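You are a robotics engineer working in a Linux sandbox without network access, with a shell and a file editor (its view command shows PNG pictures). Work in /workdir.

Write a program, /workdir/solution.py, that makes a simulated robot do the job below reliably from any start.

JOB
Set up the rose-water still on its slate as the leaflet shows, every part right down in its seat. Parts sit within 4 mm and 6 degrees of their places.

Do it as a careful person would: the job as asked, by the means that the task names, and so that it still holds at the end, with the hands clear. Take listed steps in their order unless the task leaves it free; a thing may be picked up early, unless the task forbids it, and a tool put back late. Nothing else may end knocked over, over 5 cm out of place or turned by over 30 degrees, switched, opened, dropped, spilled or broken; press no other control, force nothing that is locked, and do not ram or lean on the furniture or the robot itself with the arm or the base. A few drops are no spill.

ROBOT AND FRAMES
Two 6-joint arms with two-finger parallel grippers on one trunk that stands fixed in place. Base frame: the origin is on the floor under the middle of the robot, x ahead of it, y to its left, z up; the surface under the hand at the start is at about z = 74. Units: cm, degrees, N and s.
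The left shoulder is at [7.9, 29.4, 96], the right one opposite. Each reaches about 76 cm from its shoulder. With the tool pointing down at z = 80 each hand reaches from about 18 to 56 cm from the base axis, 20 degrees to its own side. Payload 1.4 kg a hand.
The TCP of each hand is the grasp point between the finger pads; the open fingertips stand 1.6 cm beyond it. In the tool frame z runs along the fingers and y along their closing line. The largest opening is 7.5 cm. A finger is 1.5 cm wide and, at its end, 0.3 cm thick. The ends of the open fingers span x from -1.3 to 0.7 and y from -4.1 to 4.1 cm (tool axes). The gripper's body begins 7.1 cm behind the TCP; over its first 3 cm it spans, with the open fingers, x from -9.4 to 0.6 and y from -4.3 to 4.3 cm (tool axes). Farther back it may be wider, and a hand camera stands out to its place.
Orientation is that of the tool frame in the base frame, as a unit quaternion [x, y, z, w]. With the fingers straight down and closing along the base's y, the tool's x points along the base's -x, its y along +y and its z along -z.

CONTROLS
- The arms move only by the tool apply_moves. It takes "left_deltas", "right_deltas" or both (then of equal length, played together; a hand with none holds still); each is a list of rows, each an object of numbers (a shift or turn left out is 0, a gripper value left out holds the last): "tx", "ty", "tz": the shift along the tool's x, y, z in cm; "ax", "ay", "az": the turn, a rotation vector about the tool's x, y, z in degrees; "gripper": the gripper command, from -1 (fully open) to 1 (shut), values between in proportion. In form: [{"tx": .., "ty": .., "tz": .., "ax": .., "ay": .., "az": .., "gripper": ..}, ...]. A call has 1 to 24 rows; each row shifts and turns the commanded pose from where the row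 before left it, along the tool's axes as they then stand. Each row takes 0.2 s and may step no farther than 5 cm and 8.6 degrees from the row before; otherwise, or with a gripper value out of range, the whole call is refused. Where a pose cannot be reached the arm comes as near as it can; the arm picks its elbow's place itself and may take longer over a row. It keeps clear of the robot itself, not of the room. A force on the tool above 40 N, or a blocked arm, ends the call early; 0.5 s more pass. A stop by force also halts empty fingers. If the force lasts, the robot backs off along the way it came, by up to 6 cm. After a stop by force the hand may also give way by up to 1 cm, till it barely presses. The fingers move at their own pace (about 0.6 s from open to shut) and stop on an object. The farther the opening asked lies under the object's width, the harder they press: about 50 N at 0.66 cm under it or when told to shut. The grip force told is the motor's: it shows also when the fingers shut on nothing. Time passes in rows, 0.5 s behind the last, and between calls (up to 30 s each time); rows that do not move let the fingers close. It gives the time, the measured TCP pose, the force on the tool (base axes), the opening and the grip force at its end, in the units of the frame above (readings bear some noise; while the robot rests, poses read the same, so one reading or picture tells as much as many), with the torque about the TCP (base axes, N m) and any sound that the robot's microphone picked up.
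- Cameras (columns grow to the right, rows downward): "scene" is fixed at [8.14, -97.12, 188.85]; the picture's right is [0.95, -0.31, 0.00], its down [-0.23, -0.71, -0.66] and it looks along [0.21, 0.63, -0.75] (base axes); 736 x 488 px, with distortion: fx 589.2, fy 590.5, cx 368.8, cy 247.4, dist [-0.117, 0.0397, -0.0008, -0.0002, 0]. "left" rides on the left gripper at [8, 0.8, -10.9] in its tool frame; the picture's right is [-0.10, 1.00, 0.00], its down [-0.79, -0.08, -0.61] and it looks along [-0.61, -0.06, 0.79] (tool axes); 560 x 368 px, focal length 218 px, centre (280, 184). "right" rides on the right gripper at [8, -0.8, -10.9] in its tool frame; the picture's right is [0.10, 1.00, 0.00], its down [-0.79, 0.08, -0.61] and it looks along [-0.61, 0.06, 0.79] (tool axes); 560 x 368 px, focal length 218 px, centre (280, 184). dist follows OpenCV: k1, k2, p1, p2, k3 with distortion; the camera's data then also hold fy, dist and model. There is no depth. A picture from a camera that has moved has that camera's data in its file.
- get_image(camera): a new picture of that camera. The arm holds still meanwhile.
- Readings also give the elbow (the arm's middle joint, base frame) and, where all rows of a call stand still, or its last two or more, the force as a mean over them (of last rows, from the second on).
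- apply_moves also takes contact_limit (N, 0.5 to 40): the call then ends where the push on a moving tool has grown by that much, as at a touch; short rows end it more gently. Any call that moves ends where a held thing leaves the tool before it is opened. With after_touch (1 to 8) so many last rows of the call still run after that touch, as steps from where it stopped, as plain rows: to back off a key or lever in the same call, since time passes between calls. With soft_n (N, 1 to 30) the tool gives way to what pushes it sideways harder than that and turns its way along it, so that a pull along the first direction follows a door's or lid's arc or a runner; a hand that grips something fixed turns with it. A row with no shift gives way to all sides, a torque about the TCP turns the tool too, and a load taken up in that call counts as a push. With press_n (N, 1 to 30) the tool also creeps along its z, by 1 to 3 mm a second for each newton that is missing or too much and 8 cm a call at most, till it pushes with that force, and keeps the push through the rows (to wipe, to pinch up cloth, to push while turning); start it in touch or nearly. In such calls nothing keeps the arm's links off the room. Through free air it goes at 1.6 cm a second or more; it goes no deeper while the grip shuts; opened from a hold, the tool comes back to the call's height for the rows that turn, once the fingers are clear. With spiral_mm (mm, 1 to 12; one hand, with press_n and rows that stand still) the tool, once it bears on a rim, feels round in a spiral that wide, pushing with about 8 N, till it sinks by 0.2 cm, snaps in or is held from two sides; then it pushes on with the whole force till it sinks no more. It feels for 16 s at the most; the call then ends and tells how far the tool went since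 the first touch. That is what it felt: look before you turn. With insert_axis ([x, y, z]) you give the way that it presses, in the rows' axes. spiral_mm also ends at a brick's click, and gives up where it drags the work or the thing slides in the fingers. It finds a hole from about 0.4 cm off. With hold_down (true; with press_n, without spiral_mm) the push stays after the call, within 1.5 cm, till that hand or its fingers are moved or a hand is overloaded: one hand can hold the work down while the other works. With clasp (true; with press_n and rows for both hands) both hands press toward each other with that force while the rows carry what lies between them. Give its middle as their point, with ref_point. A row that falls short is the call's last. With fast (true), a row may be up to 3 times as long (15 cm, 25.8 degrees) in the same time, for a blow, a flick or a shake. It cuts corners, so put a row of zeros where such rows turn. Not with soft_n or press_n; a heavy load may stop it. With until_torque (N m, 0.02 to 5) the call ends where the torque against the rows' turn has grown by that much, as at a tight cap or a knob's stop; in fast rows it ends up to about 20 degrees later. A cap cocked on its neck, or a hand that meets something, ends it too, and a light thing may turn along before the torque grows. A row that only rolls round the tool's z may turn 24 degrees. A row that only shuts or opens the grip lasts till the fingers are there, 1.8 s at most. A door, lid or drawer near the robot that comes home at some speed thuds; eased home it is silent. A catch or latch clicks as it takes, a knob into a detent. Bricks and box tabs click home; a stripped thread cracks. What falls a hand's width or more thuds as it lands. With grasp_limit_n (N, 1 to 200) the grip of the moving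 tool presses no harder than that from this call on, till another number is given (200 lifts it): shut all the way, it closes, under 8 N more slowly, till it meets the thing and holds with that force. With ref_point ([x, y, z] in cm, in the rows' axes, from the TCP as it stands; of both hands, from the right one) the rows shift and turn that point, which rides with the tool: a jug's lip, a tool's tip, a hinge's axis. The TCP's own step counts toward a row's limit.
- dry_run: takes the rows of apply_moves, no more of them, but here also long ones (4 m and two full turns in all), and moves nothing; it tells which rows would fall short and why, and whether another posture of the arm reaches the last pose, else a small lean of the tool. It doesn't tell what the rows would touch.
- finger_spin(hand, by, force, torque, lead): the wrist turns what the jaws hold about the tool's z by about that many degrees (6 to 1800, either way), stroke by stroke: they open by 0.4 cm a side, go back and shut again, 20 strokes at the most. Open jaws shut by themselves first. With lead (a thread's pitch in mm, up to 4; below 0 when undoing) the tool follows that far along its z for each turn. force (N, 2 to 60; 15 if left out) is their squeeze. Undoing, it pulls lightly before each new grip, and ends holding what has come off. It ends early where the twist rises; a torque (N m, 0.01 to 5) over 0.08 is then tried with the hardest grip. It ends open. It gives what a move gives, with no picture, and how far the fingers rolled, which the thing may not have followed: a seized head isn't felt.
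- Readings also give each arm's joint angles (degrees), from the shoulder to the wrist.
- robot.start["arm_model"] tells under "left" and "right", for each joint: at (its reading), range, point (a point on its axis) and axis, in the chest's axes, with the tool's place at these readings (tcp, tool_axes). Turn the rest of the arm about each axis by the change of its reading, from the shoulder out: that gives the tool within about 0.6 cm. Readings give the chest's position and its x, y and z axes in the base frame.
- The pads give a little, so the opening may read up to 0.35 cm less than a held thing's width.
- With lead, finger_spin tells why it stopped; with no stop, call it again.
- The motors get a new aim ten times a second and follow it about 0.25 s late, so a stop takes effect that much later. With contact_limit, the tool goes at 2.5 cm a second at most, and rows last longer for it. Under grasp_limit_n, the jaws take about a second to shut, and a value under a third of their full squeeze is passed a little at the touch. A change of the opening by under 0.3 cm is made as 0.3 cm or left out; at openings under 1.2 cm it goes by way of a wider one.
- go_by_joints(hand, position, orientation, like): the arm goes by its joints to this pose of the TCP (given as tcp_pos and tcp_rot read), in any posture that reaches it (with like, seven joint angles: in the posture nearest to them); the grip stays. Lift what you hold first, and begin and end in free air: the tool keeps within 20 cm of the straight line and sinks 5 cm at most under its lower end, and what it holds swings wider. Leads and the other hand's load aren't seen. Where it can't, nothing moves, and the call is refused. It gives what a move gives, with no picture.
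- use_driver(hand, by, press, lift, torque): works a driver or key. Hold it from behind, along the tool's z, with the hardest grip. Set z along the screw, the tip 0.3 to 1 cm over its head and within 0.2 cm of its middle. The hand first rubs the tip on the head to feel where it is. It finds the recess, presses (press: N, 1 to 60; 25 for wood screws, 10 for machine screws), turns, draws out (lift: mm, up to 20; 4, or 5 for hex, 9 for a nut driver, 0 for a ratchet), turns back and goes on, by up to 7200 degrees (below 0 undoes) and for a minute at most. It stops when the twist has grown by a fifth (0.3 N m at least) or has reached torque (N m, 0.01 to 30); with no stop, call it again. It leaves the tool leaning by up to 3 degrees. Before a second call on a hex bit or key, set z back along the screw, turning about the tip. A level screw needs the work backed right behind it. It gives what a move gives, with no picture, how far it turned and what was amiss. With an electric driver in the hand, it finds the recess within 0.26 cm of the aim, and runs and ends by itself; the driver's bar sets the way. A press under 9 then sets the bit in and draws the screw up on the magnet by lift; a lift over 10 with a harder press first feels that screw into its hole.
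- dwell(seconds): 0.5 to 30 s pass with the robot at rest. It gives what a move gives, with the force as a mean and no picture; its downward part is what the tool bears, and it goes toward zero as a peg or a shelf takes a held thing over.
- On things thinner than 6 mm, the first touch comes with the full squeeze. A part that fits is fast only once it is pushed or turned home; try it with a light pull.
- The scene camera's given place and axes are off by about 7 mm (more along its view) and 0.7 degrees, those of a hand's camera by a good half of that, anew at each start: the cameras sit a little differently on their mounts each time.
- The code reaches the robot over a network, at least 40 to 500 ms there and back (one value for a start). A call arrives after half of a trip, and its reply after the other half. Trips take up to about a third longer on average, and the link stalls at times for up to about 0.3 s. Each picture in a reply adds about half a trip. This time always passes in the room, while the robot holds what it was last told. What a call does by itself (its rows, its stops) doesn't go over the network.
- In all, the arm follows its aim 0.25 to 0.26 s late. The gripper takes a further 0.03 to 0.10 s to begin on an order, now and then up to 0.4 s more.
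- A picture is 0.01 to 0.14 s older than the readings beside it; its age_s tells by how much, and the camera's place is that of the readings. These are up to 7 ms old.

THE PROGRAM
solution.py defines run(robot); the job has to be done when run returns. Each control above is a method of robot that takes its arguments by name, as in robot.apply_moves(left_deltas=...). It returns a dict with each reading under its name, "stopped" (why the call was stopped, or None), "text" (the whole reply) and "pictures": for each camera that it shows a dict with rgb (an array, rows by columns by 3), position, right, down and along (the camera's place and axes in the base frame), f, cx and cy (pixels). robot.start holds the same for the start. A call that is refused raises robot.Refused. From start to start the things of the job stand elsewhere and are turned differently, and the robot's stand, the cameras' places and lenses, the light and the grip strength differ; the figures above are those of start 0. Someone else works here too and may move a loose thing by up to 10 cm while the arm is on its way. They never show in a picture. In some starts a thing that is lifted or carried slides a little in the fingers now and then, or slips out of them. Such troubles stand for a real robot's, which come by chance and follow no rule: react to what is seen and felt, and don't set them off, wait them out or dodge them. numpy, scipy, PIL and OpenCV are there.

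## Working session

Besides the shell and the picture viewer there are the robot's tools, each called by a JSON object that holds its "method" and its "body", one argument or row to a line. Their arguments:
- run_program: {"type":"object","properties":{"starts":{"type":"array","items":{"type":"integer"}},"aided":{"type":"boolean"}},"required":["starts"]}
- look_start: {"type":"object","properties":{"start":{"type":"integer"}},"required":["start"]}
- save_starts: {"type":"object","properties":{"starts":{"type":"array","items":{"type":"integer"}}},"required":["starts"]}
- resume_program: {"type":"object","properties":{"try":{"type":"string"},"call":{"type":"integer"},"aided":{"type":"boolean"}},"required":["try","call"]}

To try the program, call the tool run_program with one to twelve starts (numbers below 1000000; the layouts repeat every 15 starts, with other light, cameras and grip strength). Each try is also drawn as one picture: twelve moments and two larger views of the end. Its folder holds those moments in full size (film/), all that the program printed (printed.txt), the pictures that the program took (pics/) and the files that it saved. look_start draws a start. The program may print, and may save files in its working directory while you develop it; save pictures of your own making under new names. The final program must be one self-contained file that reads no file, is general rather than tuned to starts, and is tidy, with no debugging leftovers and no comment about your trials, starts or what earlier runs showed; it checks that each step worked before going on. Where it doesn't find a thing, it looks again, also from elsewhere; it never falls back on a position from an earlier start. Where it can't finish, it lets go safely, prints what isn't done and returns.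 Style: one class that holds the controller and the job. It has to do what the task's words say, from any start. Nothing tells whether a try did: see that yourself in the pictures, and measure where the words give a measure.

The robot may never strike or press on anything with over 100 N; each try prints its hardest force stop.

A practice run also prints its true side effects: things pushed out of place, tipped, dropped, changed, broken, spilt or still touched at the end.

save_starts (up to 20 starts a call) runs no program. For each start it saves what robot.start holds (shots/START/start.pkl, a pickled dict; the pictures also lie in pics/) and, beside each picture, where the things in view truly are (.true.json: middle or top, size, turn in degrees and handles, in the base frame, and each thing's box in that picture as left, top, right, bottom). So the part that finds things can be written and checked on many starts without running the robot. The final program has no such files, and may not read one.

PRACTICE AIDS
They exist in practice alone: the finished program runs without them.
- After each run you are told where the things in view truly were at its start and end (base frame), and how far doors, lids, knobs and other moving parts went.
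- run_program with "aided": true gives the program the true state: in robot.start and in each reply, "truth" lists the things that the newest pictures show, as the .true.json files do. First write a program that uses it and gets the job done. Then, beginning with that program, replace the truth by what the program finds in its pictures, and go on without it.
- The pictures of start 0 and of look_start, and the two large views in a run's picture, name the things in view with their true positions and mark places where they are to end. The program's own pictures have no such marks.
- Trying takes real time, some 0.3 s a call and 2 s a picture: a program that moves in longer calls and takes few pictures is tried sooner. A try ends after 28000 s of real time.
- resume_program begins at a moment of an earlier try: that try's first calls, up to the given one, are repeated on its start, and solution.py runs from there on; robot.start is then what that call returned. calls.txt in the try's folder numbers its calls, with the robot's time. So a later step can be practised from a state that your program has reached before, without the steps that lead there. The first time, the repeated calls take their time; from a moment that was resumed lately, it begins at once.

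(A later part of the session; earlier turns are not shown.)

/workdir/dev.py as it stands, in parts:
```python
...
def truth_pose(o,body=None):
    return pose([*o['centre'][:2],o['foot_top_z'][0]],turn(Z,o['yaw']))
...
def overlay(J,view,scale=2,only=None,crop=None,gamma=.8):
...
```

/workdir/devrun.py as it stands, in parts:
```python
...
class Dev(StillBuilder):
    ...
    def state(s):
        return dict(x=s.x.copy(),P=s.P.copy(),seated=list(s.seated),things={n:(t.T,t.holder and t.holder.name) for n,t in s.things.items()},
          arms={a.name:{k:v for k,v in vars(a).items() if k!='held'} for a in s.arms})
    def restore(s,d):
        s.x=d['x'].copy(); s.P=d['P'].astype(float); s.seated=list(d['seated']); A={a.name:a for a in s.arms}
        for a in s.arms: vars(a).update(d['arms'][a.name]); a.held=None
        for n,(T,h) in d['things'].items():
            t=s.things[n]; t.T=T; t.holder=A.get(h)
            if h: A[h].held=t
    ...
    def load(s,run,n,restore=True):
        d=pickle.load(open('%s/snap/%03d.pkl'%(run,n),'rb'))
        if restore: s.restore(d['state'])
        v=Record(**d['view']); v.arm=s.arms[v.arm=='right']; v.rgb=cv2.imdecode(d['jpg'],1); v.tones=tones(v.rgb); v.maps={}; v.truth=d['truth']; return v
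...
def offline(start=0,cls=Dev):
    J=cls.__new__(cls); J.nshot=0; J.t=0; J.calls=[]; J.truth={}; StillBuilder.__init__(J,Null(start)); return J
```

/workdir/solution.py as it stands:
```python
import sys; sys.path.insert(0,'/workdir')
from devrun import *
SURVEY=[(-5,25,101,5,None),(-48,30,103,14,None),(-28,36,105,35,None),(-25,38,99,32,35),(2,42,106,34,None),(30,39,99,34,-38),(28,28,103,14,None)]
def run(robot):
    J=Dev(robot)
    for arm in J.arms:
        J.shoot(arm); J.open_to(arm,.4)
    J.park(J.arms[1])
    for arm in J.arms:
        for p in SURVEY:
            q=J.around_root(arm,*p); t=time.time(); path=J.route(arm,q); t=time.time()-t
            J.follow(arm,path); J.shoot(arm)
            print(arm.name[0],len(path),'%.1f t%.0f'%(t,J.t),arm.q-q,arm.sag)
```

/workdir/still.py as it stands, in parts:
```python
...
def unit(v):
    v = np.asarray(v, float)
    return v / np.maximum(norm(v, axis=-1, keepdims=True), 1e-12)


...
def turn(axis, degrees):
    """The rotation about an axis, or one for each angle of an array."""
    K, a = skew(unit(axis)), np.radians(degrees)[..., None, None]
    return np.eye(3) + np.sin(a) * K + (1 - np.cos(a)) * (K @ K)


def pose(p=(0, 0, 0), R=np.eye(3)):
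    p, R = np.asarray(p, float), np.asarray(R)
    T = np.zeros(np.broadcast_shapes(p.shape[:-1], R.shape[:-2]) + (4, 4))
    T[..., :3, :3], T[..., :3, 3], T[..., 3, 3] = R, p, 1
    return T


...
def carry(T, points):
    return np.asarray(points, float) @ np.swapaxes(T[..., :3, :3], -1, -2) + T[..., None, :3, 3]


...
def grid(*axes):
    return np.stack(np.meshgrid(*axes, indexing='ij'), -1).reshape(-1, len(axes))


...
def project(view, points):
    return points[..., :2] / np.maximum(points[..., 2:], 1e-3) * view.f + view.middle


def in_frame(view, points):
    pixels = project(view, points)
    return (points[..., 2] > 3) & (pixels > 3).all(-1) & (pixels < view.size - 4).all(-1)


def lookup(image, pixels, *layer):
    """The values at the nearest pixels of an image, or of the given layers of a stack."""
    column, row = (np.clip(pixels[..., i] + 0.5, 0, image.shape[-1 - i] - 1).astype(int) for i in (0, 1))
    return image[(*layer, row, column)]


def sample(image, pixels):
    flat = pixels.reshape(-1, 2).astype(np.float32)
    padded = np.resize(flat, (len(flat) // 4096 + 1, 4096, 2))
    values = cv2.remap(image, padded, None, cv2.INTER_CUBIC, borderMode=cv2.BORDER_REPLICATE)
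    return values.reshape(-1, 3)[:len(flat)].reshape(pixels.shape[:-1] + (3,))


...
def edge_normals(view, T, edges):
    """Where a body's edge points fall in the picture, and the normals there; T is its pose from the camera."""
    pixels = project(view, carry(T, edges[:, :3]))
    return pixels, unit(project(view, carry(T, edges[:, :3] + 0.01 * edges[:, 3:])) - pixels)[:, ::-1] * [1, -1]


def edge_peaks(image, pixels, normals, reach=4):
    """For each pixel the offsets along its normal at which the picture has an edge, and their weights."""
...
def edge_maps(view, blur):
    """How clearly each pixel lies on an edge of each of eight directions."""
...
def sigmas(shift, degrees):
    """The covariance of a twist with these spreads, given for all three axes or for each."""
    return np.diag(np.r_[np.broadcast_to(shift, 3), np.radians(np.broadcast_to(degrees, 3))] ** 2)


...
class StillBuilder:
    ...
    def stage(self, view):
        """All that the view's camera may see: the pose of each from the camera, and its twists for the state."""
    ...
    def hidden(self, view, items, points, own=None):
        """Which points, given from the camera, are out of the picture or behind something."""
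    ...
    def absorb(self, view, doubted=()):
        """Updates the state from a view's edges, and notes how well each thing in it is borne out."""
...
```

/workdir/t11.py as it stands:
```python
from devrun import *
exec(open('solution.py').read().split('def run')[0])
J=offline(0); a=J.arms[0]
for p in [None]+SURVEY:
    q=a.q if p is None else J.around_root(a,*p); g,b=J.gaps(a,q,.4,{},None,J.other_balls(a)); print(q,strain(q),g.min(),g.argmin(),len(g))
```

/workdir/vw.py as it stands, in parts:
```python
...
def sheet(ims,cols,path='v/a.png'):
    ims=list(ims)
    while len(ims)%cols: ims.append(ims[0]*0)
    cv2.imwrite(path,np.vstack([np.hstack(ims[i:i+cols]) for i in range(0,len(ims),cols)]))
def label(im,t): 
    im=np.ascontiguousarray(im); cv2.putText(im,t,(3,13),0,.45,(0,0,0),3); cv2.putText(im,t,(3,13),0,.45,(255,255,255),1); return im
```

View /workdir/v/a.png

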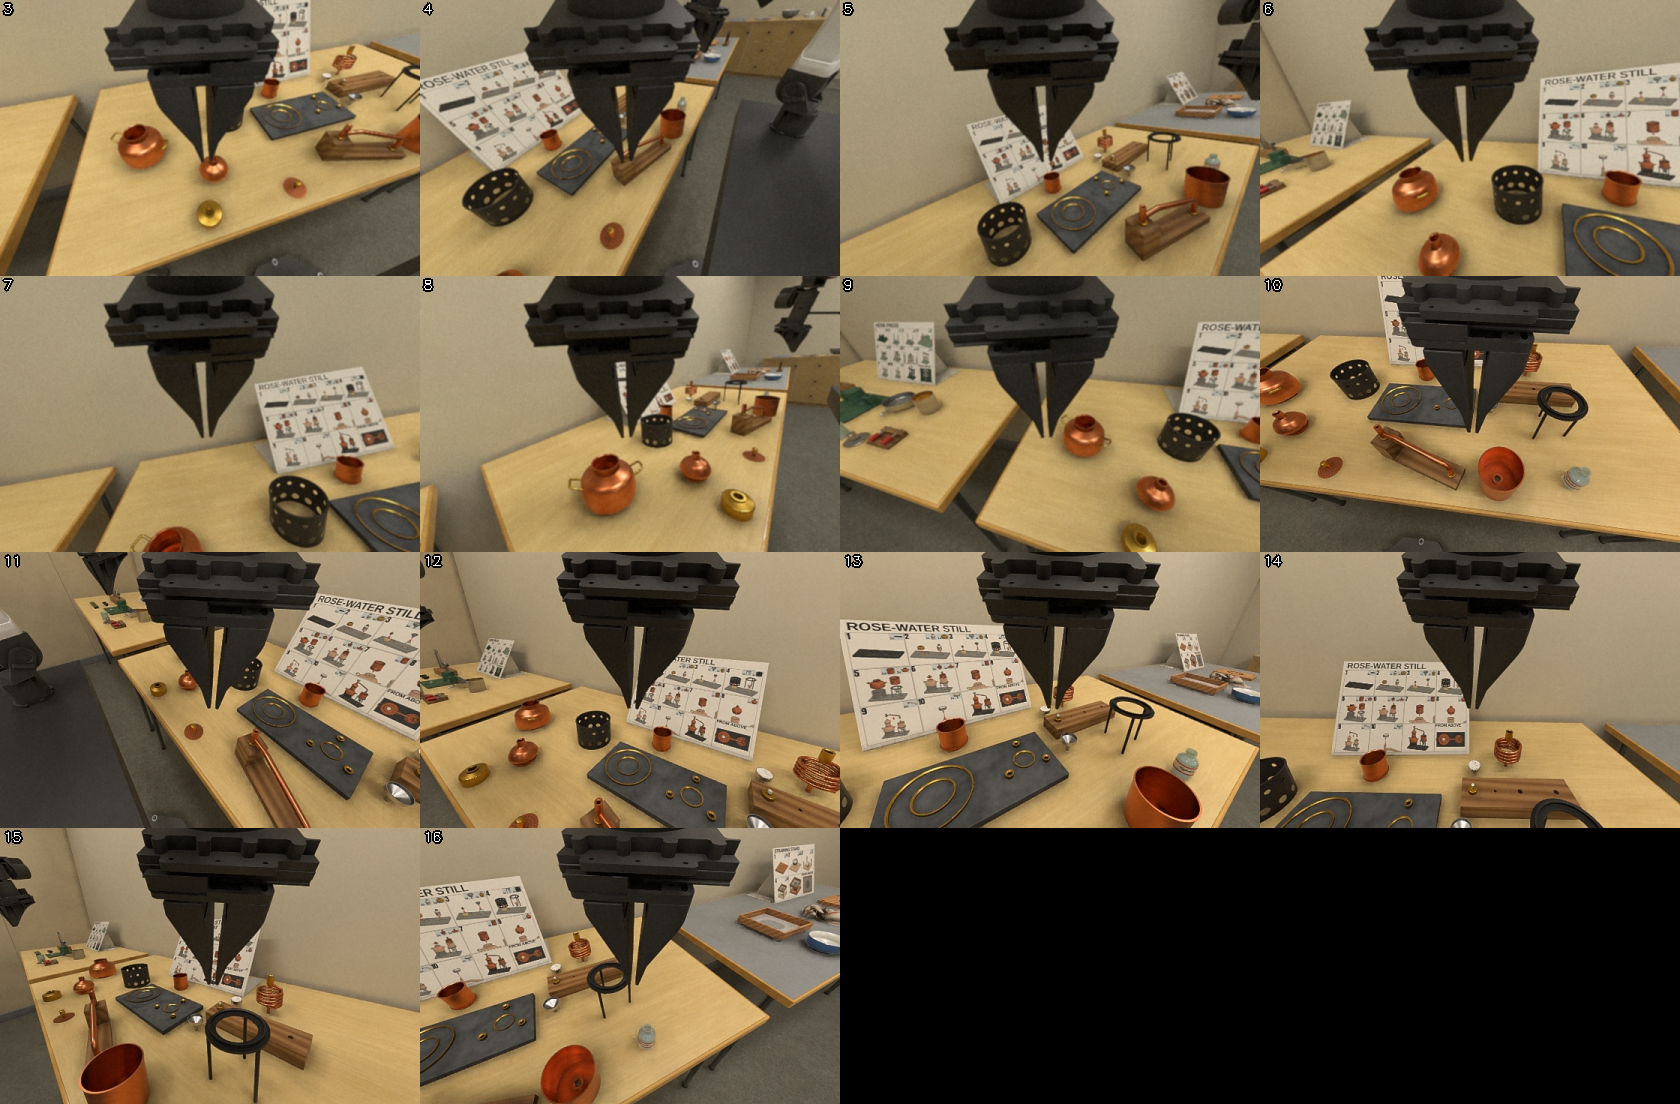

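```bash
cd /workdir && sed -i 's/^SURVEY=.*/SURVEY=[(-5,25,101,5,None),(-45,30,102,12,None),(-28,38,102,24,None),(-22,36,98,26,35),(2,42,100,18,None),(30,39,97,28,-38),(22,28,102,12,None)]/; /print(arm.name/d' solution.py && python3 t11.py | cut -c1-70
```

```text
[16.03 13.29 91.83 75.92 89.46 15.91] 0.13500493121866305 7.0233231126
[ 5.    0.53 96.57 77.9  90.   -0.  ] 0.24268907157818415 7.1997159647
[45.    5.29 89.04 73.67 90.    0.  ] 0.03646706882151386 7.1718746447
[28.   11.65 83.23 61.11 90.    0.  ] 5.5718192712311575e-34 7.0639508
[ 26.67  11.83  91.37  63.77 112.7   59.04] 0.218508290663611 7.059919
[-2.   27.   66.04 68.96 90.    0.  ] 7.768453798620863e-35 6.48067766
[-35.52  20.82  82.04  68.56  63.24 -71.48] 0.3154539107823184 6.76893
[-22.     0.9   93.67  73.42  90.    -0.  ] 0.029931628800972426 7.199
```

{"method": "run_program", "body": {
  "starts": [3,8,11,13,19,27],
  "aided": true
}}

```text
start 3: the program ran to its end; ended at 53 s after 33 calls; force stops 0; side effects: none; picture: runs/009_start3/film.png
truly, at the start (base frame, cm): spirit burner middle [38.4, 30.8, 75.6], turned -94.0 degrees; wick holder middle [63.3, -12.7, 77.9], turned -89.0 degrees; black stove ring middle [65.4, 35.2, 78.0], turned -88.0 degrees; copper boiler middle [47.7, 62.5, 78.4], turned 159.0 degrees; petal sieve middle [45.1, 40.2, 75.4], turned 127.0 degrees; petal column middle [60.3, 47.9, 76.9], turned 118.0 degrees; copper helmet middle [33.6, 39.9, 77.4], turned -87.0 degrees; receiving bottle middle [36.9, -8.6, 77.3], turned 36.0 degrees; steel drip cone middle [71.1, -21.8, 75.9], turned -108.0 degrees; black tripod middle [50.8, -35.8, 79.9], turned -42.0 degrees; cooler pot middle [49.1, -13.4, 77.8], turned -167.0 degrees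; cooling coil middle [67.2, -46.8, 78.3], turned -88.0 degrees; vapour pipe middle [36.8, 12.9, 79.7], turned -102.0 degrees; dial thermometer middle [37.0, -19.4, 75.5], turned -143.0 degrees; stepped rest middle [36.8, 12.9, 77.4], turned -102.0 degrees; slate base middle [54.8, 10.0, 75.3], turned -90.0 degrees
truly, at the end (base frame, cm): spirit burner middle [38.4, 30.8, 75.6], turned -94.0 degrees; wick holder middle [63.3, -12.7, 77.9], turned -89.0 degrees; black stove ring middle [65.4, 35.2, 78.0], turned -88.0 degrees; copper boiler middle [47.7, 62.5, 78.4], turned 159.0 degrees; petal sieve middle [45.1, 40.2, 75.4], turned 127.0 degrees; petal column middle [60.3, 47.9, 76.9], turned 118.0 degrees; copper helmet middle [33.6, 39.9, 77.4], turned -87.0 degrees; receiving bottle middle [36.9, -8.6, 77.3], turned 36.0 degrees; steel drip cone middle [71.1, -21.8, 75.9], turned -108.0 degrees; black tripod middle [50.8, -35.8, 79.9], turned -42.0 degrees; cooler pot middle [49.1, -13.4, 77.8], turned -167.0 degrees; cooling coil middle [67.2, -46.8, 78.3], turned -88.0 degrees; vapour pipe middle [36.8, 12.9, 79.7], turned -102.0 degrees; dial thermometer middle [37.0, -19.4, 75.5], turned -143.0 degrees; stepped rest middle [36.8, 12.9, 77.4], turned -102.0 degrees; drilled rest middle [63.4, -22.4, 75.7], turned -89.0 degrees

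start 8: the program ran to its end; ended at 53 s after 33 calls; force stops 0; side effects: none; picture: runs/009_start8/film.png
truly, at the start (base frame, cm): spirit burner middle [40.0, 17.7, 75.6], turned -115.0 degrees; wick holder middle [73.6, -22.6, 77.9], turned -101.0 degrees; black stove ring middle [69.1, 25.7, 78.0], turned -68.0 degrees; copper boiler middle [52.5, 43.4, 78.4], turned -86.0 degrees; petal sieve middle [53.8, 22.3, 75.4], turned 174.0 degrees; petal column middle [39.9, 42.3, 76.9], turned -164.0 degrees; copper helmet middle [40.2, 27.3, 77.4], turned -82.0 degrees; receiving bottle middle [39.3, -19.1, 77.3], turned 116.0 degrees; steel drip cone middle [76.1, -39.6, 75.3], turned 71.0 degrees; black tripod middle [46.0, -44.9, 79.9], turned 84.0 degrees; cooler pot middle [44.1, -30.1, 77.8], turned -76.0 degrees; cooling coil middle [59.0, -48.0, 79.9], turned -100.0 degrees; vapour pipe middle [40.0, 0.5, 79.7], turned -86.0 degrees; dial thermometer middle [48.5, -10.5, 75.5], turned 76.0 degrees; stepped rest middle [40.0, 0.5, 77.4], turned -86.0 degrees; slate base middle [59.8, 0.0, 75.3], turned -90.0 degrees
truly, at the end (base frame, cm): spirit burner middle [40.0, 17.7, 75.6], turned -115.0 degrees; wick holder middle [73.6, -22.6, 77.9], turned -101.0 degrees; black stove ring middle [69.1, 25.7, 78.0], turned -68.0 degrees; copper boiler middle [52.5, 43.4, 78.4], turned -86.0 degrees; petal sieve middle [53.8, 22.3, 75.4], turned 174.0 degrees; petal column middle [39.9, 42.3, 76.9], turned -164.0 degrees; copper helmet middle [40.2, 27.3, 77.4], turned -82.0 degrees; receiving bottle middle [39.3, -19.1, 77.3], turned 116.0 degrees; steel drip cone middle [76.1, -39.6, 75.3], turned 71.0 degrees; black tripod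 middle [46.0, -44.9, 79.9], turned 84.0 degrees; cooler pot middle [44.1, -30.1, 77.8], turned -76.0 degrees; cooling coil middle [59.0, -48.0, 79.9], turned -100.0 degrees; vapour pipe middle [40.0, 0.5, 79.7], turned -86.0 degrees; dial thermometer middle [48.5, -10.5, 75.5], turned 76.0 degrees

start 11: the program ran to its end; ended at 49 s after 33 calls; force stops 0; side effects: none; picture: runs/009_start11/film.png
truly, at the start (base frame, cm): spirit burner middle [41.9, 22.5, 75.6], turned -13.0 degrees; wick holder middle [61.8, -12.0, 77.9], turned -90.0 degrees; black stove ring middle [62.5, 37.8, 78.0], turned 8.0 degrees; copper boiler middle [46.6, 42.5, 78.4], turned -79.0 degrees; petal sieve middle [47.8, 58.0, 75.4], turned 143.0 degrees; petal column middle [79.1, 40.3, 76.9], turned -148.0 degrees; copper helmet middle [33.3, 39.7, 77.4], turned -92.0 degrees; receiving bottle middle [39.2, -16.6, 77.3], turned -5.0 degrees; steel drip cone middle [61.7, -39.7, 75.9], turned -18.0 degrees; black tripod middle [37.9, -32.5, 79.9], turned 123.0 degrees; cooler pot middle [48.8, -14.9, 77.8], turned 140.0 degrees; cooling coil middle [69.7, -10.2, 79.9], turned -92.0 degrees; vapour pipe middle [34.9, 5.1, 79.7], turned -93.0 degrees; dial thermometer middle [69.2, -23.4, 75.5], turned 164.0 degrees; drilled rest middle [61.8, -21.8, 75.7], turned -90.0 degrees
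truly, at the end (base frame, cm): spirit burner middle [41.9, 22.5, 75.6], turned -13.0 degrees; wick holder middle [61.8, -12.0, 77.9], turned -90.0 degrees; black stove ring middle [62.5, 37.8, 78.0], turned 8.0 degrees; copper boiler middle [46.6, 42.5, 78.4], turned -79.0 degrees; petal sieve middle [47.8, 58.0, 75.4], turned 143.0 degrees; petal column middle [79.1, 40.3, 76.9], turned -148.0 degrees; copper helmet middle [33.3, 39.7, 77.4], turned -92.0 degrees; receiving bottle middle [39.2, -16.6, 77.3], turned -5.0 degrees; steel drip cone middle [61.7, -39.7, 75.9], turned -18.0 degrees; black tripod middle [37.9, -32.5, 79.9], turned 123.0 degrees; cooler pot middle [48.8, -14.9, 77.8], turned 140.0 degrees; cooling coil middle [69.7, -10.2, 79.9], turned -92.0 degrees; vapour pipe middle [34.9, 5.1, 79.7], turned -93.0 degrees; dial thermometer middle [69.2, -23.4, 75.5], turned 164.0 degrees; stepped rest middle [34.9, 5.1, 77.4], turned -93.0 degrees; drilled rest middle [61.8, -21.8, 75.7], turned -90.0 degrees

start 13: the program ran to its end; ended at 57 s after 33 calls; force stops 0; side effects: none; picture: runs/009_start13/film.png
truly, at the start (base frame, cm): spirit burner middle [35.6, 22.3, 75.6], turned 54.0 degrees; wick holder middle [61.2, -17.0, 77.9], turned -88.0 degrees; black stove ring middle [59.8, 31.2, 78.0], turned -94.0 degrees; copper boiler middle [47.6, 51.9, 78.4], turned -36.0 degrees; petal sieve middle [48.5, 28.9, 75.4], turned 66.0 degrees; petal column middle [79.6, 32.8, 76.9], turned 148.0 degrees; copper helmet middle [37.0, 33.4, 77.4], turned -110.0 degrees; receiving bottle middle [41.1, -23.3, 77.3], turned 6.0 degrees; steel drip cone middle [36.8, -16.8, 75.9], turned -128.0 degrees; black tripod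 middle [49.0, -35.8, 79.9], turned -82.0 degrees; cooler pot middle [50.7, -21.9, 77.8], turned 14.0 degrees; cooling coil middle [77.6, -27.4, 79.9], turned -33.0 degrees; vapour pipe middle [35.7, 3.3, 79.7], turned -75.0 degrees; dial thermometer middle [38.5, -33.0, 75.5], turned 95.0 degrees; stepped rest middle [35.7, 3.3, 77.4], turned -75.0 degrees; slate base middle [54.8, 5.0, 75.3], turned -90.0 degrees
truly, at the end (base frame, cm): spirit burner middle [35.6, 22.3, 75.6], turned 54.0 degrees; wick holder middle [61.2, -17.0, 77.9], turned -88.0 degrees; black stove ring middle [59.8, 31.2, 78.0], turned -94.0 degrees; copper boiler middle [47.6, 51.9, 78.4], turned -36.0 degrees; petal sieve middle [48.5, 28.9, 75.4], turned 66.0 degrees; petal column middle [79.6, 32.8, 76.9], turned 148.0 degrees; copper helmet middle [37.0, 33.4, 77.4], turned -110.0 degrees; receiving bottle middle [41.1, -23.3, 77.3], turned 6.0 degrees; steel drip cone middle [36.8, -16.8, 75.9], turned -128.0 degrees; black tripod middle [49.0, -35.8, 79.9], turned -82.0 degrees; cooler pot middle [50.7, -21.9, 77.8], turned 14.0 degrees; cooling coil middle [77.6, -27.4, 79.9], turned -33.0 degrees; vapour pipe middle [35.7, 3.3, 79.7], turned -75.0 degrees; dial thermometer middle [38.5, -33.0, 75.5], turned 95.0 degrees; drilled rest middle [61.5, -26.8, 75.7], turned -88.0 degrees; stepped rest middle [35.7, 3.3, 77.4], turned -75.0 degrees

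start 19: the program ran to its end; ended at 51 s after 33 calls; force stops 0; side effects: none; picture: runs/009_start19/film.png
truly, at the start (base frame, cm): spirit burner middle [37.7, 3.2, 75.6], turned -111.0 degrees; wick holder middle [64.8, -35.7, 77.9], turned -93.0 degrees; black stove ring middle [66.6, 18.6, 78.0], turned -88.0 degrees; copper boiler middle [55.3, 39.7, 78.4], turned 41.0 degrees; petal sieve middle [52.6, 22.3, 75.4], turned 173.0 degrees; petal column middle [56.0, 13.7, 76.9], turned -86.0 degrees; copper helmet middle [42.1, 18.6, 77.4], turned 109.0 degrees; receiving bottle middle [47.7, -22.2, 77.3], turned 24.0 degrees; steel drip cone middle [73.5, -15.0, 75.9], turned 73.0 degrees; black tripod middle [48.0, -52.0, 79.9], turned -150.0 degrees; cooler pot middle [53.5, -34.8, 77.8], turned -98.0 degrees; cooling coil middle [38.8, -39.0, 79.9], turned 92.0 degrees; vapour pipe middle [39.5, -18.3, 79.7], turned -82.0 degrees; dial thermometer middle [73.6, -52.5, 75.5], turned 156.0 degrees; stepped rest middle [39.5, -18.3, 77.4], turned -82.0 degrees; drilled rest middle [64.4, -45.4, 75.7], turned -93.0 degrees
truly, at the end (base frame, cm): spirit burner middle [37.7, 3.2, 75.6], turned -111.0 degrees; wick holder middle [64.8, -35.7, 77.9], turned -93.0 degrees; black stove ring middle [66.6, 18.6, 78.0], turned -88.0 degrees; copper boiler middle [55.3, 39.7, 78.4], turned 41.0 degrees; petal sieve middle [52.6, 22.3, 75.4], turned 173.0 degrees; petal column middle [56.0, 13.7, 76.9], turned -86.0 degrees; copper helmet middle [42.1, 18.6, 77.4], turned 109.0 degrees; receiving bottle middle [47.7, -22.2, 77.3], turned 24.0 degrees; steel drip cone middle [73.5, -15.0, 75.9], turned 73.0 degrees; black tripod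 middle [48.0, -52.0, 79.9], turned -150.0 degrees; cooler pot middle [53.5, -34.8, 77.8], turned -98.0 degrees; cooling coil middle [38.8, -39.0, 79.9], turned 92.0 degrees; vapour pipe middle [39.5, -18.3, 79.7], turned -82.0 degrees; dial thermometer middle [73.6, -52.5, 75.5], turned 156.0 degrees; stepped rest middle [39.5, -18.3, 77.4], turned -82.0 degrees; drilled rest middle [64.4, -45.4, 75.7], turned -93.0 degrees

start 27: the program ran to its end; ended at 57 s after 33 calls; force stops 0; side effects: none; picture: runs/009_start27/film.png
truly, at the start (base frame, cm): spirit burner middle [42.5, 20.6, 75.6], turned -102.0 degrees; wick holder middle [61.6, -14.9, 77.9], turned -90.0 degrees; black stove ring middle [57.4, 30.6, 78.0], turned -112.0 degrees; copper boiler middle [40.7, 56.5, 78.4], turned 46.0 degrees; petal sieve middle [62.0, 52.4, 75.4], turned 145.0 degrees; petal column middle [77.8, 42.1, 76.9], turned -118.0 degrees; copper helmet middle [33.4, 24.3, 77.4], turned 6.0 degrees; receiving bottle middle [42.4, 4.7, 77.3], turned -76.0 degrees; steel drip cone middle [55.8, -21.1, 75.9], turned -139.0 degrees; black tripod middle [46.4, -33.0, 79.9], turned -72.0 degrees; cooler pot middle [44.9, -16.2, 77.8], turned 7.0 degrees; cooling coil middle [77.5, -25.1, 79.9], turned -172.0 degrees; vapour pipe middle [34.9, 1.5, 79.7], turned -83.0 degrees; dial thermometer middle [30.5, -22.0, 75.5], turned -160.0 degrees; stepped rest middle [34.9, 1.5, 77.4], turned -83.0 degrees; slate base middle [54.8, 5.0, 75.3], turned -90.0 degrees
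truly, at the end (base frame, cm): spirit burner middle [42.5, 20.6, 75.6], turned -102.0 degrees; wick holder middle [61.6, -14.9, 77.9], turned -90.0 degrees; black stove ring middle [57.4, 30.6, 78.0], turned -112.0 degrees; copper boiler middle [40.7, 56.5, 78.4], turned 46.0 degrees; petal sieve middle [62.0, 52.4, 75.4], turned 145.0 degrees; petal column middle [77.8, 42.1, 76.9], turned -118.0 degrees; copper helmet middle [33.4, 24.3, 77.4], turned 6.0 degrees; receiving bottle middle [42.4, 4.7, 77.3], turned -76.0 degrees; steel drip cone middle [55.8, -21.1, 75.9], turned -139.0 degrees; black tripod middle [46.4, -33.0, 79.9], turned -72.0 degrees; cooler pot middle [44.9, -16.2, 77.8], turned 7.0 degrees; cooling coil middle [77.5, -25.1, 79.9], turned -172.0 degrees; vapour pipe middle [34.9, 1.5, 79.7], turned -83.0 degrees; dial thermometer middle [30.5, -22.0, 75.5], turned -160.0 degrees; drilled rest middle [61.6, -24.7, 75.7], turned -90.0 degrees; stepped rest middle [34.9, 1.5, 77.4], turned -83.0 degrees
```

```bash
cd /workdir && cat > t13.py <<'E'
from devrun import *
RUNS=sorted(glob.glob('runs/00[89]_*'))
S={}
for run in RUNS:
    s=int(run.split('start')[1]); J=offline(s%15); V=[J.load(run,n,n==1) for n in range(1,17)]
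    TT={o['name']:o for v in V for o in v.truth}
    for n,o in TT.items():
        if o['tilt']<3: J.put(J.things[n],truth_pose(o),sigmas([.05,.05,.02],[.1,.1,.5]))
    for v in V: J.absorb(v)
    print(run,len(TT),' '.join('%.2f'%np.average([x.share for x in v.support.values()],weights=[x.length for x in v.support.values()]) for v in V))
    pickle.dump((J.state(),TT),open(run+'/cal.pkl','wb'))
    for v in V:
        items=J.stage(v); P=carry(inv(v.T),grid(np.arange(32,85,2.),np.arange(-62,63,2.),[74.])); ok=~J.hidden(v,items,P)
        c=sample(v.rgb.astype(np.float32),project(v,P[ok])); t=np.median(c,0)
        f=lambda c:np.log((np.maximum(c,0)+8)/(t+8))
        S.setdefault('table',[]).append(f(c))
        for k,it in items.items():
            if not isinstance(k,str): continue
            P=carry(it.T,it.body.skin[:,:3]); N=it.body.skin[:,3:]@it.T[:3,:3].T
            ok=((N*unit(P)).sum(1)<-.3); ok[ok]=~J.hidden(v,items,P[ok]) if ok.any() else False
            for p in set(it.body.paint):
                o=ok&(it.body.paint==p)
                if o.any(): S.setdefault(p,[]).append(f(sample(v.rgb.astype(np.float32),project(v,P[o])))[::max(1,o.sum()//60)])
S={k:np.vstack(v) for k,v in S.items()}; pickle.dump(S,open('colours.pkl','wb'))
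ims=[]
for k,f in S.items():
    F=np.c_[f[:,1],f[:,0]-f[:,1],f[:,2]-f[:,1]]; print(k,len(F),np.percentile(F,[10,50,90],axis=0).T.round(2).tolist())
    h1=np.histogram2d(F[:,2],F[:,1],170,[[-1,.7],[-.4,1.3]])[0]; h2=np.histogram2d(F[:,0],F[:,1],170,[[-2.6,.8],[-.4,1.3]])[0]
    im=np.vstack([h1[::-1],h2[::-1]]); im=cv2.applyColorMap((255*np.log1p(im)/np.log1p(im.max())).astype(np.uint8),cv2.COLORMAP_INFERNO); im[:,40]=80; im[70]=80; im[210]=80; im[:,0]=255
    ims.append(vw.label(im,k))
vw.sheet(ims,9)
E
time python3 t13.py
```

```text
runs/008_start2 17 0.68 0.69 0.71 0.70 0.73 0.70 0.71 0.66 0.67 0.68 0.72 0.71 0.71 0.72 0.65 0.69
runs/008_start5 17 0.63 0.70 0.63 0.62 0.64 0.64 0.64 0.60 0.63 0.69 0.73 0.73 0.71 0.70 0.67 0.70
runs/009_start11 17 0.68 0.62 0.67 0.69 0.68 0.69 0.69 0.65 0.68 0.64 0.62 0.64 0.62 0.63 0.59 0.62
runs/009_start13 17 0.72 0.61 0.73 0.73 0.73 0.74 0.71 0.69 0.73 0.61 0.60 0.60 0.61 0.59 0.56 0.60
runs/009_start19 17 0.69 0.72 0.69 0.69 0.69 0.71 0.69 0.67 0.71 0.72 0.74 0.74 0.73 0.70 0.67 0.71
runs/009_start27 17 0.66 0.69 0.68 0.67 0.68 0.68 0.69 0.67 0.68 0.70 0.68 0.70 0.67 0.68 0.66 0.70
runs/009_start3 17 0.72 0.67 0.71 0.74 0.73 0.72 0.73 0.70 0.72 0.68 0.67 0.67 0.67 0.68 0.63 0.67
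runs/009_start8 17 0.67 0.70 0.67 0.69 0.68 0.69 0.68 0.63 0.69 0.69 0.69 0.72 0.68 0.69 0.64 0.68
table 87928 [[-0.32, 0.0, 0.1], [-0.07, 0.0, 0.03], [-0.04, 0.0, 0.18]]
slate 8364 [[-1.05, -0.74, -0.6], [-0.16, -0.12, -0.01], [0.09, 0.34, 0.37]]
brass 27119 [[-1.12, -0.65, -0.14], [-0.03, 0.12, 0.34], [-0.9, -0.27, 0.15]]
black 12220 [[-1.72, -1.31, -0.39], [-0.08, 0.0, 0.11], [-0.18, 0.09, 0.29]]
copper 41039 [[-1.48, -0.87, -0.36], [0.16, 0.45, 0.72], [-0.63, -0.28, -0.01]]
wood 13873 [[-1.09, -0.67, -0.37], [0.11, 0.18, 0.25], [-0.26, -0.1, 0.0]]
steel 9881 [[-0.79, -0.35, 0.09], [-0.12, -0.02, 0.05], [-0.06, 0.12, 0.34]]
glass 6023 [[-0.42, -0.25, -0.1], [-0.19, -0.11, 0.01], [0.08, 0.21, 0.29]]
white 4163 [[-0.23, 0.13, 0.23], [-0.13, -0.1, 0.01], [0.12, 0.3, 0.35]]
real	1m21.216s
user	1m52.931s
sys	0m2.185s
```

View /workdir/v/a.png

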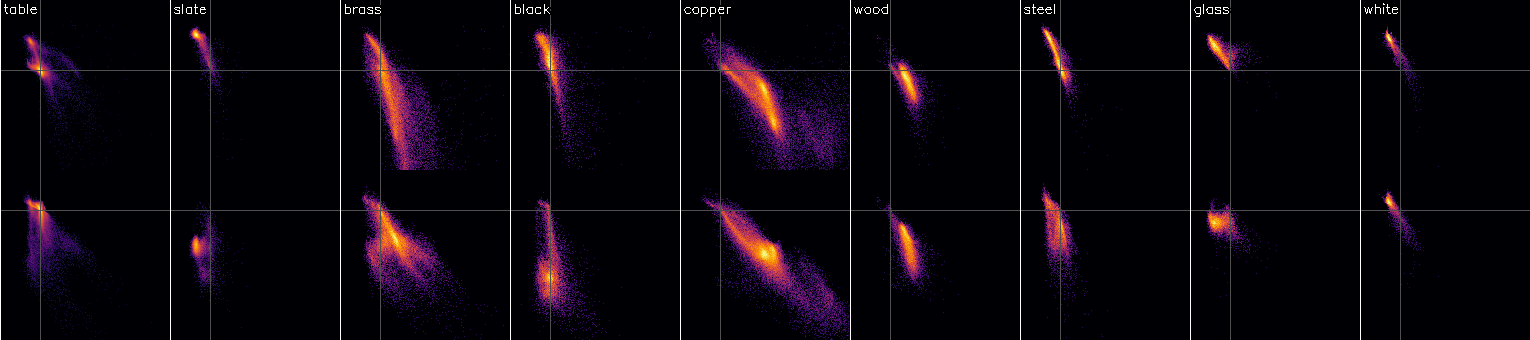

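```bash
cd /workdir && cat > t14.py <<'E'
from devrun import *
from scipy.optimize import least_squares
ims=[]
for run in ('runs/008_start5','runs/009_start13','runs/009_start3','runs/009_start8'):
    s=int(run.split('start')[1]); J=offline(s%15); V=[J.load(run,n,False) for n in range(3,17)]; st,TT=pickle.load(open(run+'/cal.pkl','rb')); J.restore(st)
    for v in V: J.absorb(v); v.items=J.stage(v)
    def edges(p):
        x,y,yaw,w,l,lean=p; T=pose([x,y,74],turn(Z,yaw)); t=np.linspace(.03,.97,30)[:,None]; up=np.array([0,np.sin(np.radians(lean)),np.cos(np.radians(lean))])
        E=np.vstack([np.c_[X*w*(t-.5)+up*l*k,np.tile(X,(30,1))] for k in (0,1)]+[np.c_[X*w*k+up*l*t,np.tile(up,(30,1))] for k in (-.5,.5)])
        return T,E
    best=None
    for y in range(-25,30,3):
      for x in range(68,84,2):
        for yaw in (-98,-90,-82):
            T,E=edges([x,y,yaw,41,28,29]); sc=0
            for v in V:
                Tc=inv(v.T)@T; px,n=edge_normals(v,Tc,E); ok=in_frame(v,carry(Tc,E[:,:3])); b=np.round(np.arctan2(n[:,1],n[:,0])*8/np.pi).astype(int)%8
                sc+=(lookup(edge_maps(v,3.5),px,b)*ok).astype(float).sum()
            if best is None or sc>best[0]: best=(sc,[x,y,yaw,41,28,29])
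    p=np.array(best[1],float)
    for reach in (12,10,8,5,3,3):
        T,E=edges(p); M=[]
        for v in V:
            Tc=inv(v.T)@T; ok=~J.hidden(v,v.items,carry(Tc,E[:,:3]))
            if ok.sum()<5: continue
            px,n=edge_normals(v,Tc,E[ok]); off,w=edge_peaks(v.tones,px,n,reach); mid=px.mean(0)
            b=(w*np.exp(-.5*(off/reach*1.5)**2)).argmax(1); M.append((v,ok,px,n,off[np.arange(len(b)),b],w.max(1)))
        def res(p):
            T,E=edges(p); return np.concatenate([w*(((project(v,carry(inv(v.T)@T,E[ok,:3]))-px)*n).sum(1)-o) for v,ok,px,n,o,w in M])
        p=least_squares(res,p,loss='cauchy').x
    print(run,p,TT[SLATE]['centre'],np.median(abs(res(p))))
    T,E=edges(p)
    for v in (V[2],V[9]):
        im=v.rgb[...,::-1].copy()
        for u in project(v,carry(inv(v.T)@T,E[:,:3])): cv2.circle(im,(int(u[0]),int(u[1])),1,(255,0,255),-1)
        ims.append(cv2.resize(im[::-1,::-1],(420,276),interpolation=cv2.INTER_AREA))
vw.sheet(ims,4)
E
time python3 t14.py
```

```text
runs/008_start5 [ 76.28 -10.09 -87.82  42.12  27.19  27.67] [54.8, -10.0, 75.3] 0.21527509136784187
runs/009_start13 [ 70.96   3.18 -97.55  42.14  27.09  28.25] [54.8, 5.0, 75.3] 0.15898595642577096
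runs/009_start3 [ 75.67   5.89 -88.62  42.14  27.02  27.75] [54.8, 10.0, 75.3] 0.19186295214955756
runs/009_start8 [ 80.49  11.22 -93.72  42.16  27.    27.82] [59.8, 0.0, 75.3] 0.16035570731688945
real	0m31.606s
user	0m44.964s
sys	0m0.840s
```

View /workdir/v/a.png

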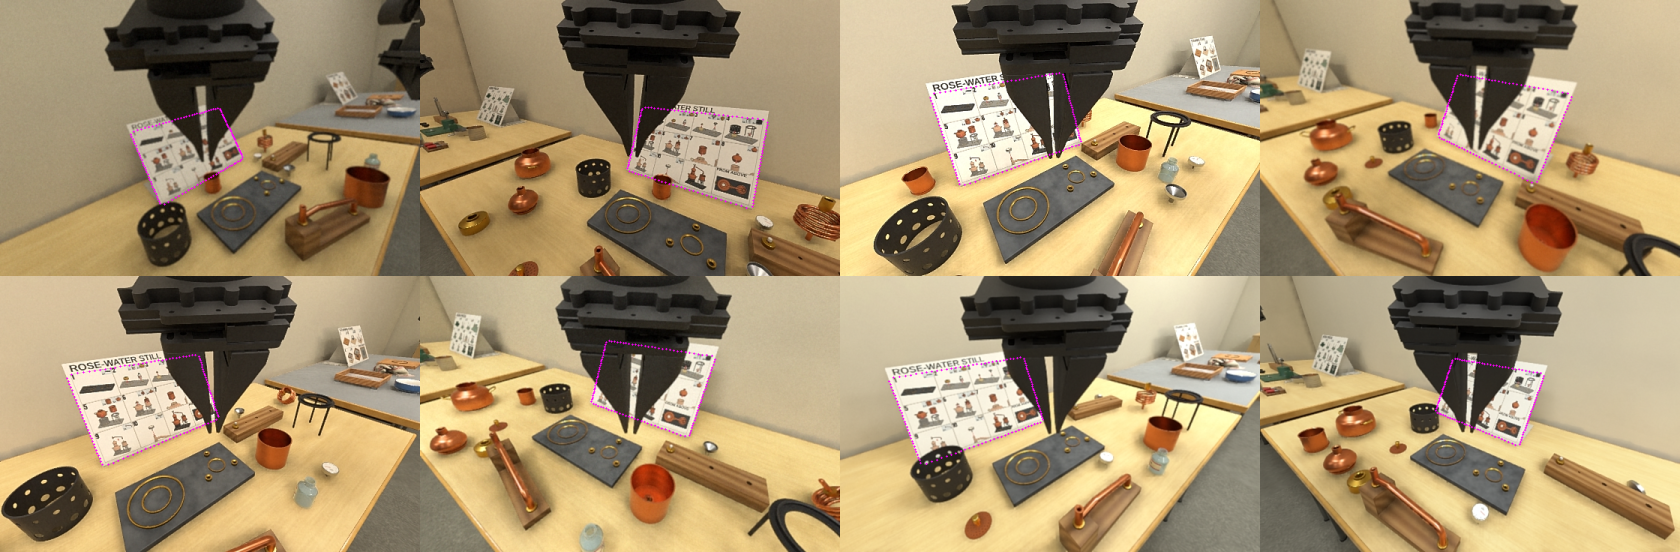

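```bash
cd /workdir && ls -la && ls src && wc -l src/*.py && cat build.py
```

```text
total 2712
drwxr-xr-x  9 agent agent    4096 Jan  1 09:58 .
drwxr-xr-x 22 root  root     4096 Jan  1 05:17 ..
drwxr-xr-x  2 agent agent    4096 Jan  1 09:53 __pycache__
-rw-r--r--  1 agent agent    2692 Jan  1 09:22 ba.py
-rw-r--r--  1 agent agent     204 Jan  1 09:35 build.py
-rw-r--r--  1 agent agent    4432 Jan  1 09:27 calib.py
-rw-r--r--  1 agent agent    8191 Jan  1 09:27 cams005.pkl
-rw-r--r--  1 agent agent 2528331 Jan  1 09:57 colours.pkl
-rw-r--r--  1 agent agent    1582 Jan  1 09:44 dev.py
-rw-r--r--  1 agent agent    2045 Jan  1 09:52 devrun.py
-rw-r--r--  1 agent agent    1570 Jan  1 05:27 ex1.py
-rw-r--r--  1 agent agent    2669 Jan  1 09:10 exlib.py
-rw-r--r--  1 agent agent   10924 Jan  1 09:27 geo.py
-rw-r--r--  1 agent agent    2319 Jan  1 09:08 kin.py
-rw-r--r--  1 agent agent    2874 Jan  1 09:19 models0.py
-rw-r--r--  1 agent agent    5080 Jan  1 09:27 models1.py
drwxr-xr-x  2 agent agent    4096 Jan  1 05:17 pics
-rw-r--r--  1 agent agent    3108 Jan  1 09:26 poses005.pkl
drwxr-xr-x 16 agent agent    4096 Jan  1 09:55 runs
drwxr-xr-x 17 agent agent    4096 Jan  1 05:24 shots
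-rw-r--r--  1 agent agent     508 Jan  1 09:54 solution.py
drwxr-xr-x  2 agent agent    4096 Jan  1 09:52 src
drwxr-xr-x  3 agent agent    4096 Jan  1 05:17 start0
-rw-r--r--  1 agent agent   57667 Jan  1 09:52 still.py
-rw-r--r--  1 agent agent    3539 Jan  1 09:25 t1.out
-rw-r--r--  1 agent agent     806 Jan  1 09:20 t1.py
-rw-r--r--  1 agent agent    3035 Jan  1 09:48 t10.py
-rw-r--r--  1 agent agent     263 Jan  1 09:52 t11.py
-rw-r--r--  1 agent agent     211 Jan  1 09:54 t12.py
-rw-r--r--  1 agent agent    1952 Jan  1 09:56 t13.py
-rw-r--r--  1 agent agent    2154 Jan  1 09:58 t14.py
-rw-r--r--  1 agent agent     516 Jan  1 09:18 t2.py
-rw-r--r--  1 agent agent    1150 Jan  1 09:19 t3.py
-rw-r--r--  1 agent agent    2755 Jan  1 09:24 t4.py
-rw-r--r--  1 agent agent    1660 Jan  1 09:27 t5.py
-rw-r--r--  1 agent agent    2319 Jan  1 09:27 t6.py
-rw-r--r--  1 agent agent    1947 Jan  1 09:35 t7.py
-rw-r--r--  1 agent agent    1119 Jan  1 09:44 t8.py
-rw-r--r--  1 agent agent     412 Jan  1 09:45 t9.py
drwxr-xr-x  2 agent agent    4096 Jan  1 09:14 v
-rw-r--r--  1 agent agent     945 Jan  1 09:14 vw.py
a_geo.py
b_models.py
c_arm.py
d_image.py
e_grips.py
f_class.py
g_see.py
i_plan.py
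j_move.py
z_run.py
  228 src/a_geo.py
   77 src/b_models.py
   83 src/c_arm.py
  107 src/d_image.py
   67 src/e_grips.py
  129 src/f_class.py
  142 src/g_see.py
  187 src/i_plan.py
   57 src/j_move.py
    3 src/z_run.py
 1080 total
import glob,sys
code=''.join(open(f).read() for f in sorted(glob.glob('/workdir/src/*.py')))
open('/workdir/still.py','w').write(code)
if 'final' in sys.argv: open('/workdir/solution.py','w').write(code)
```

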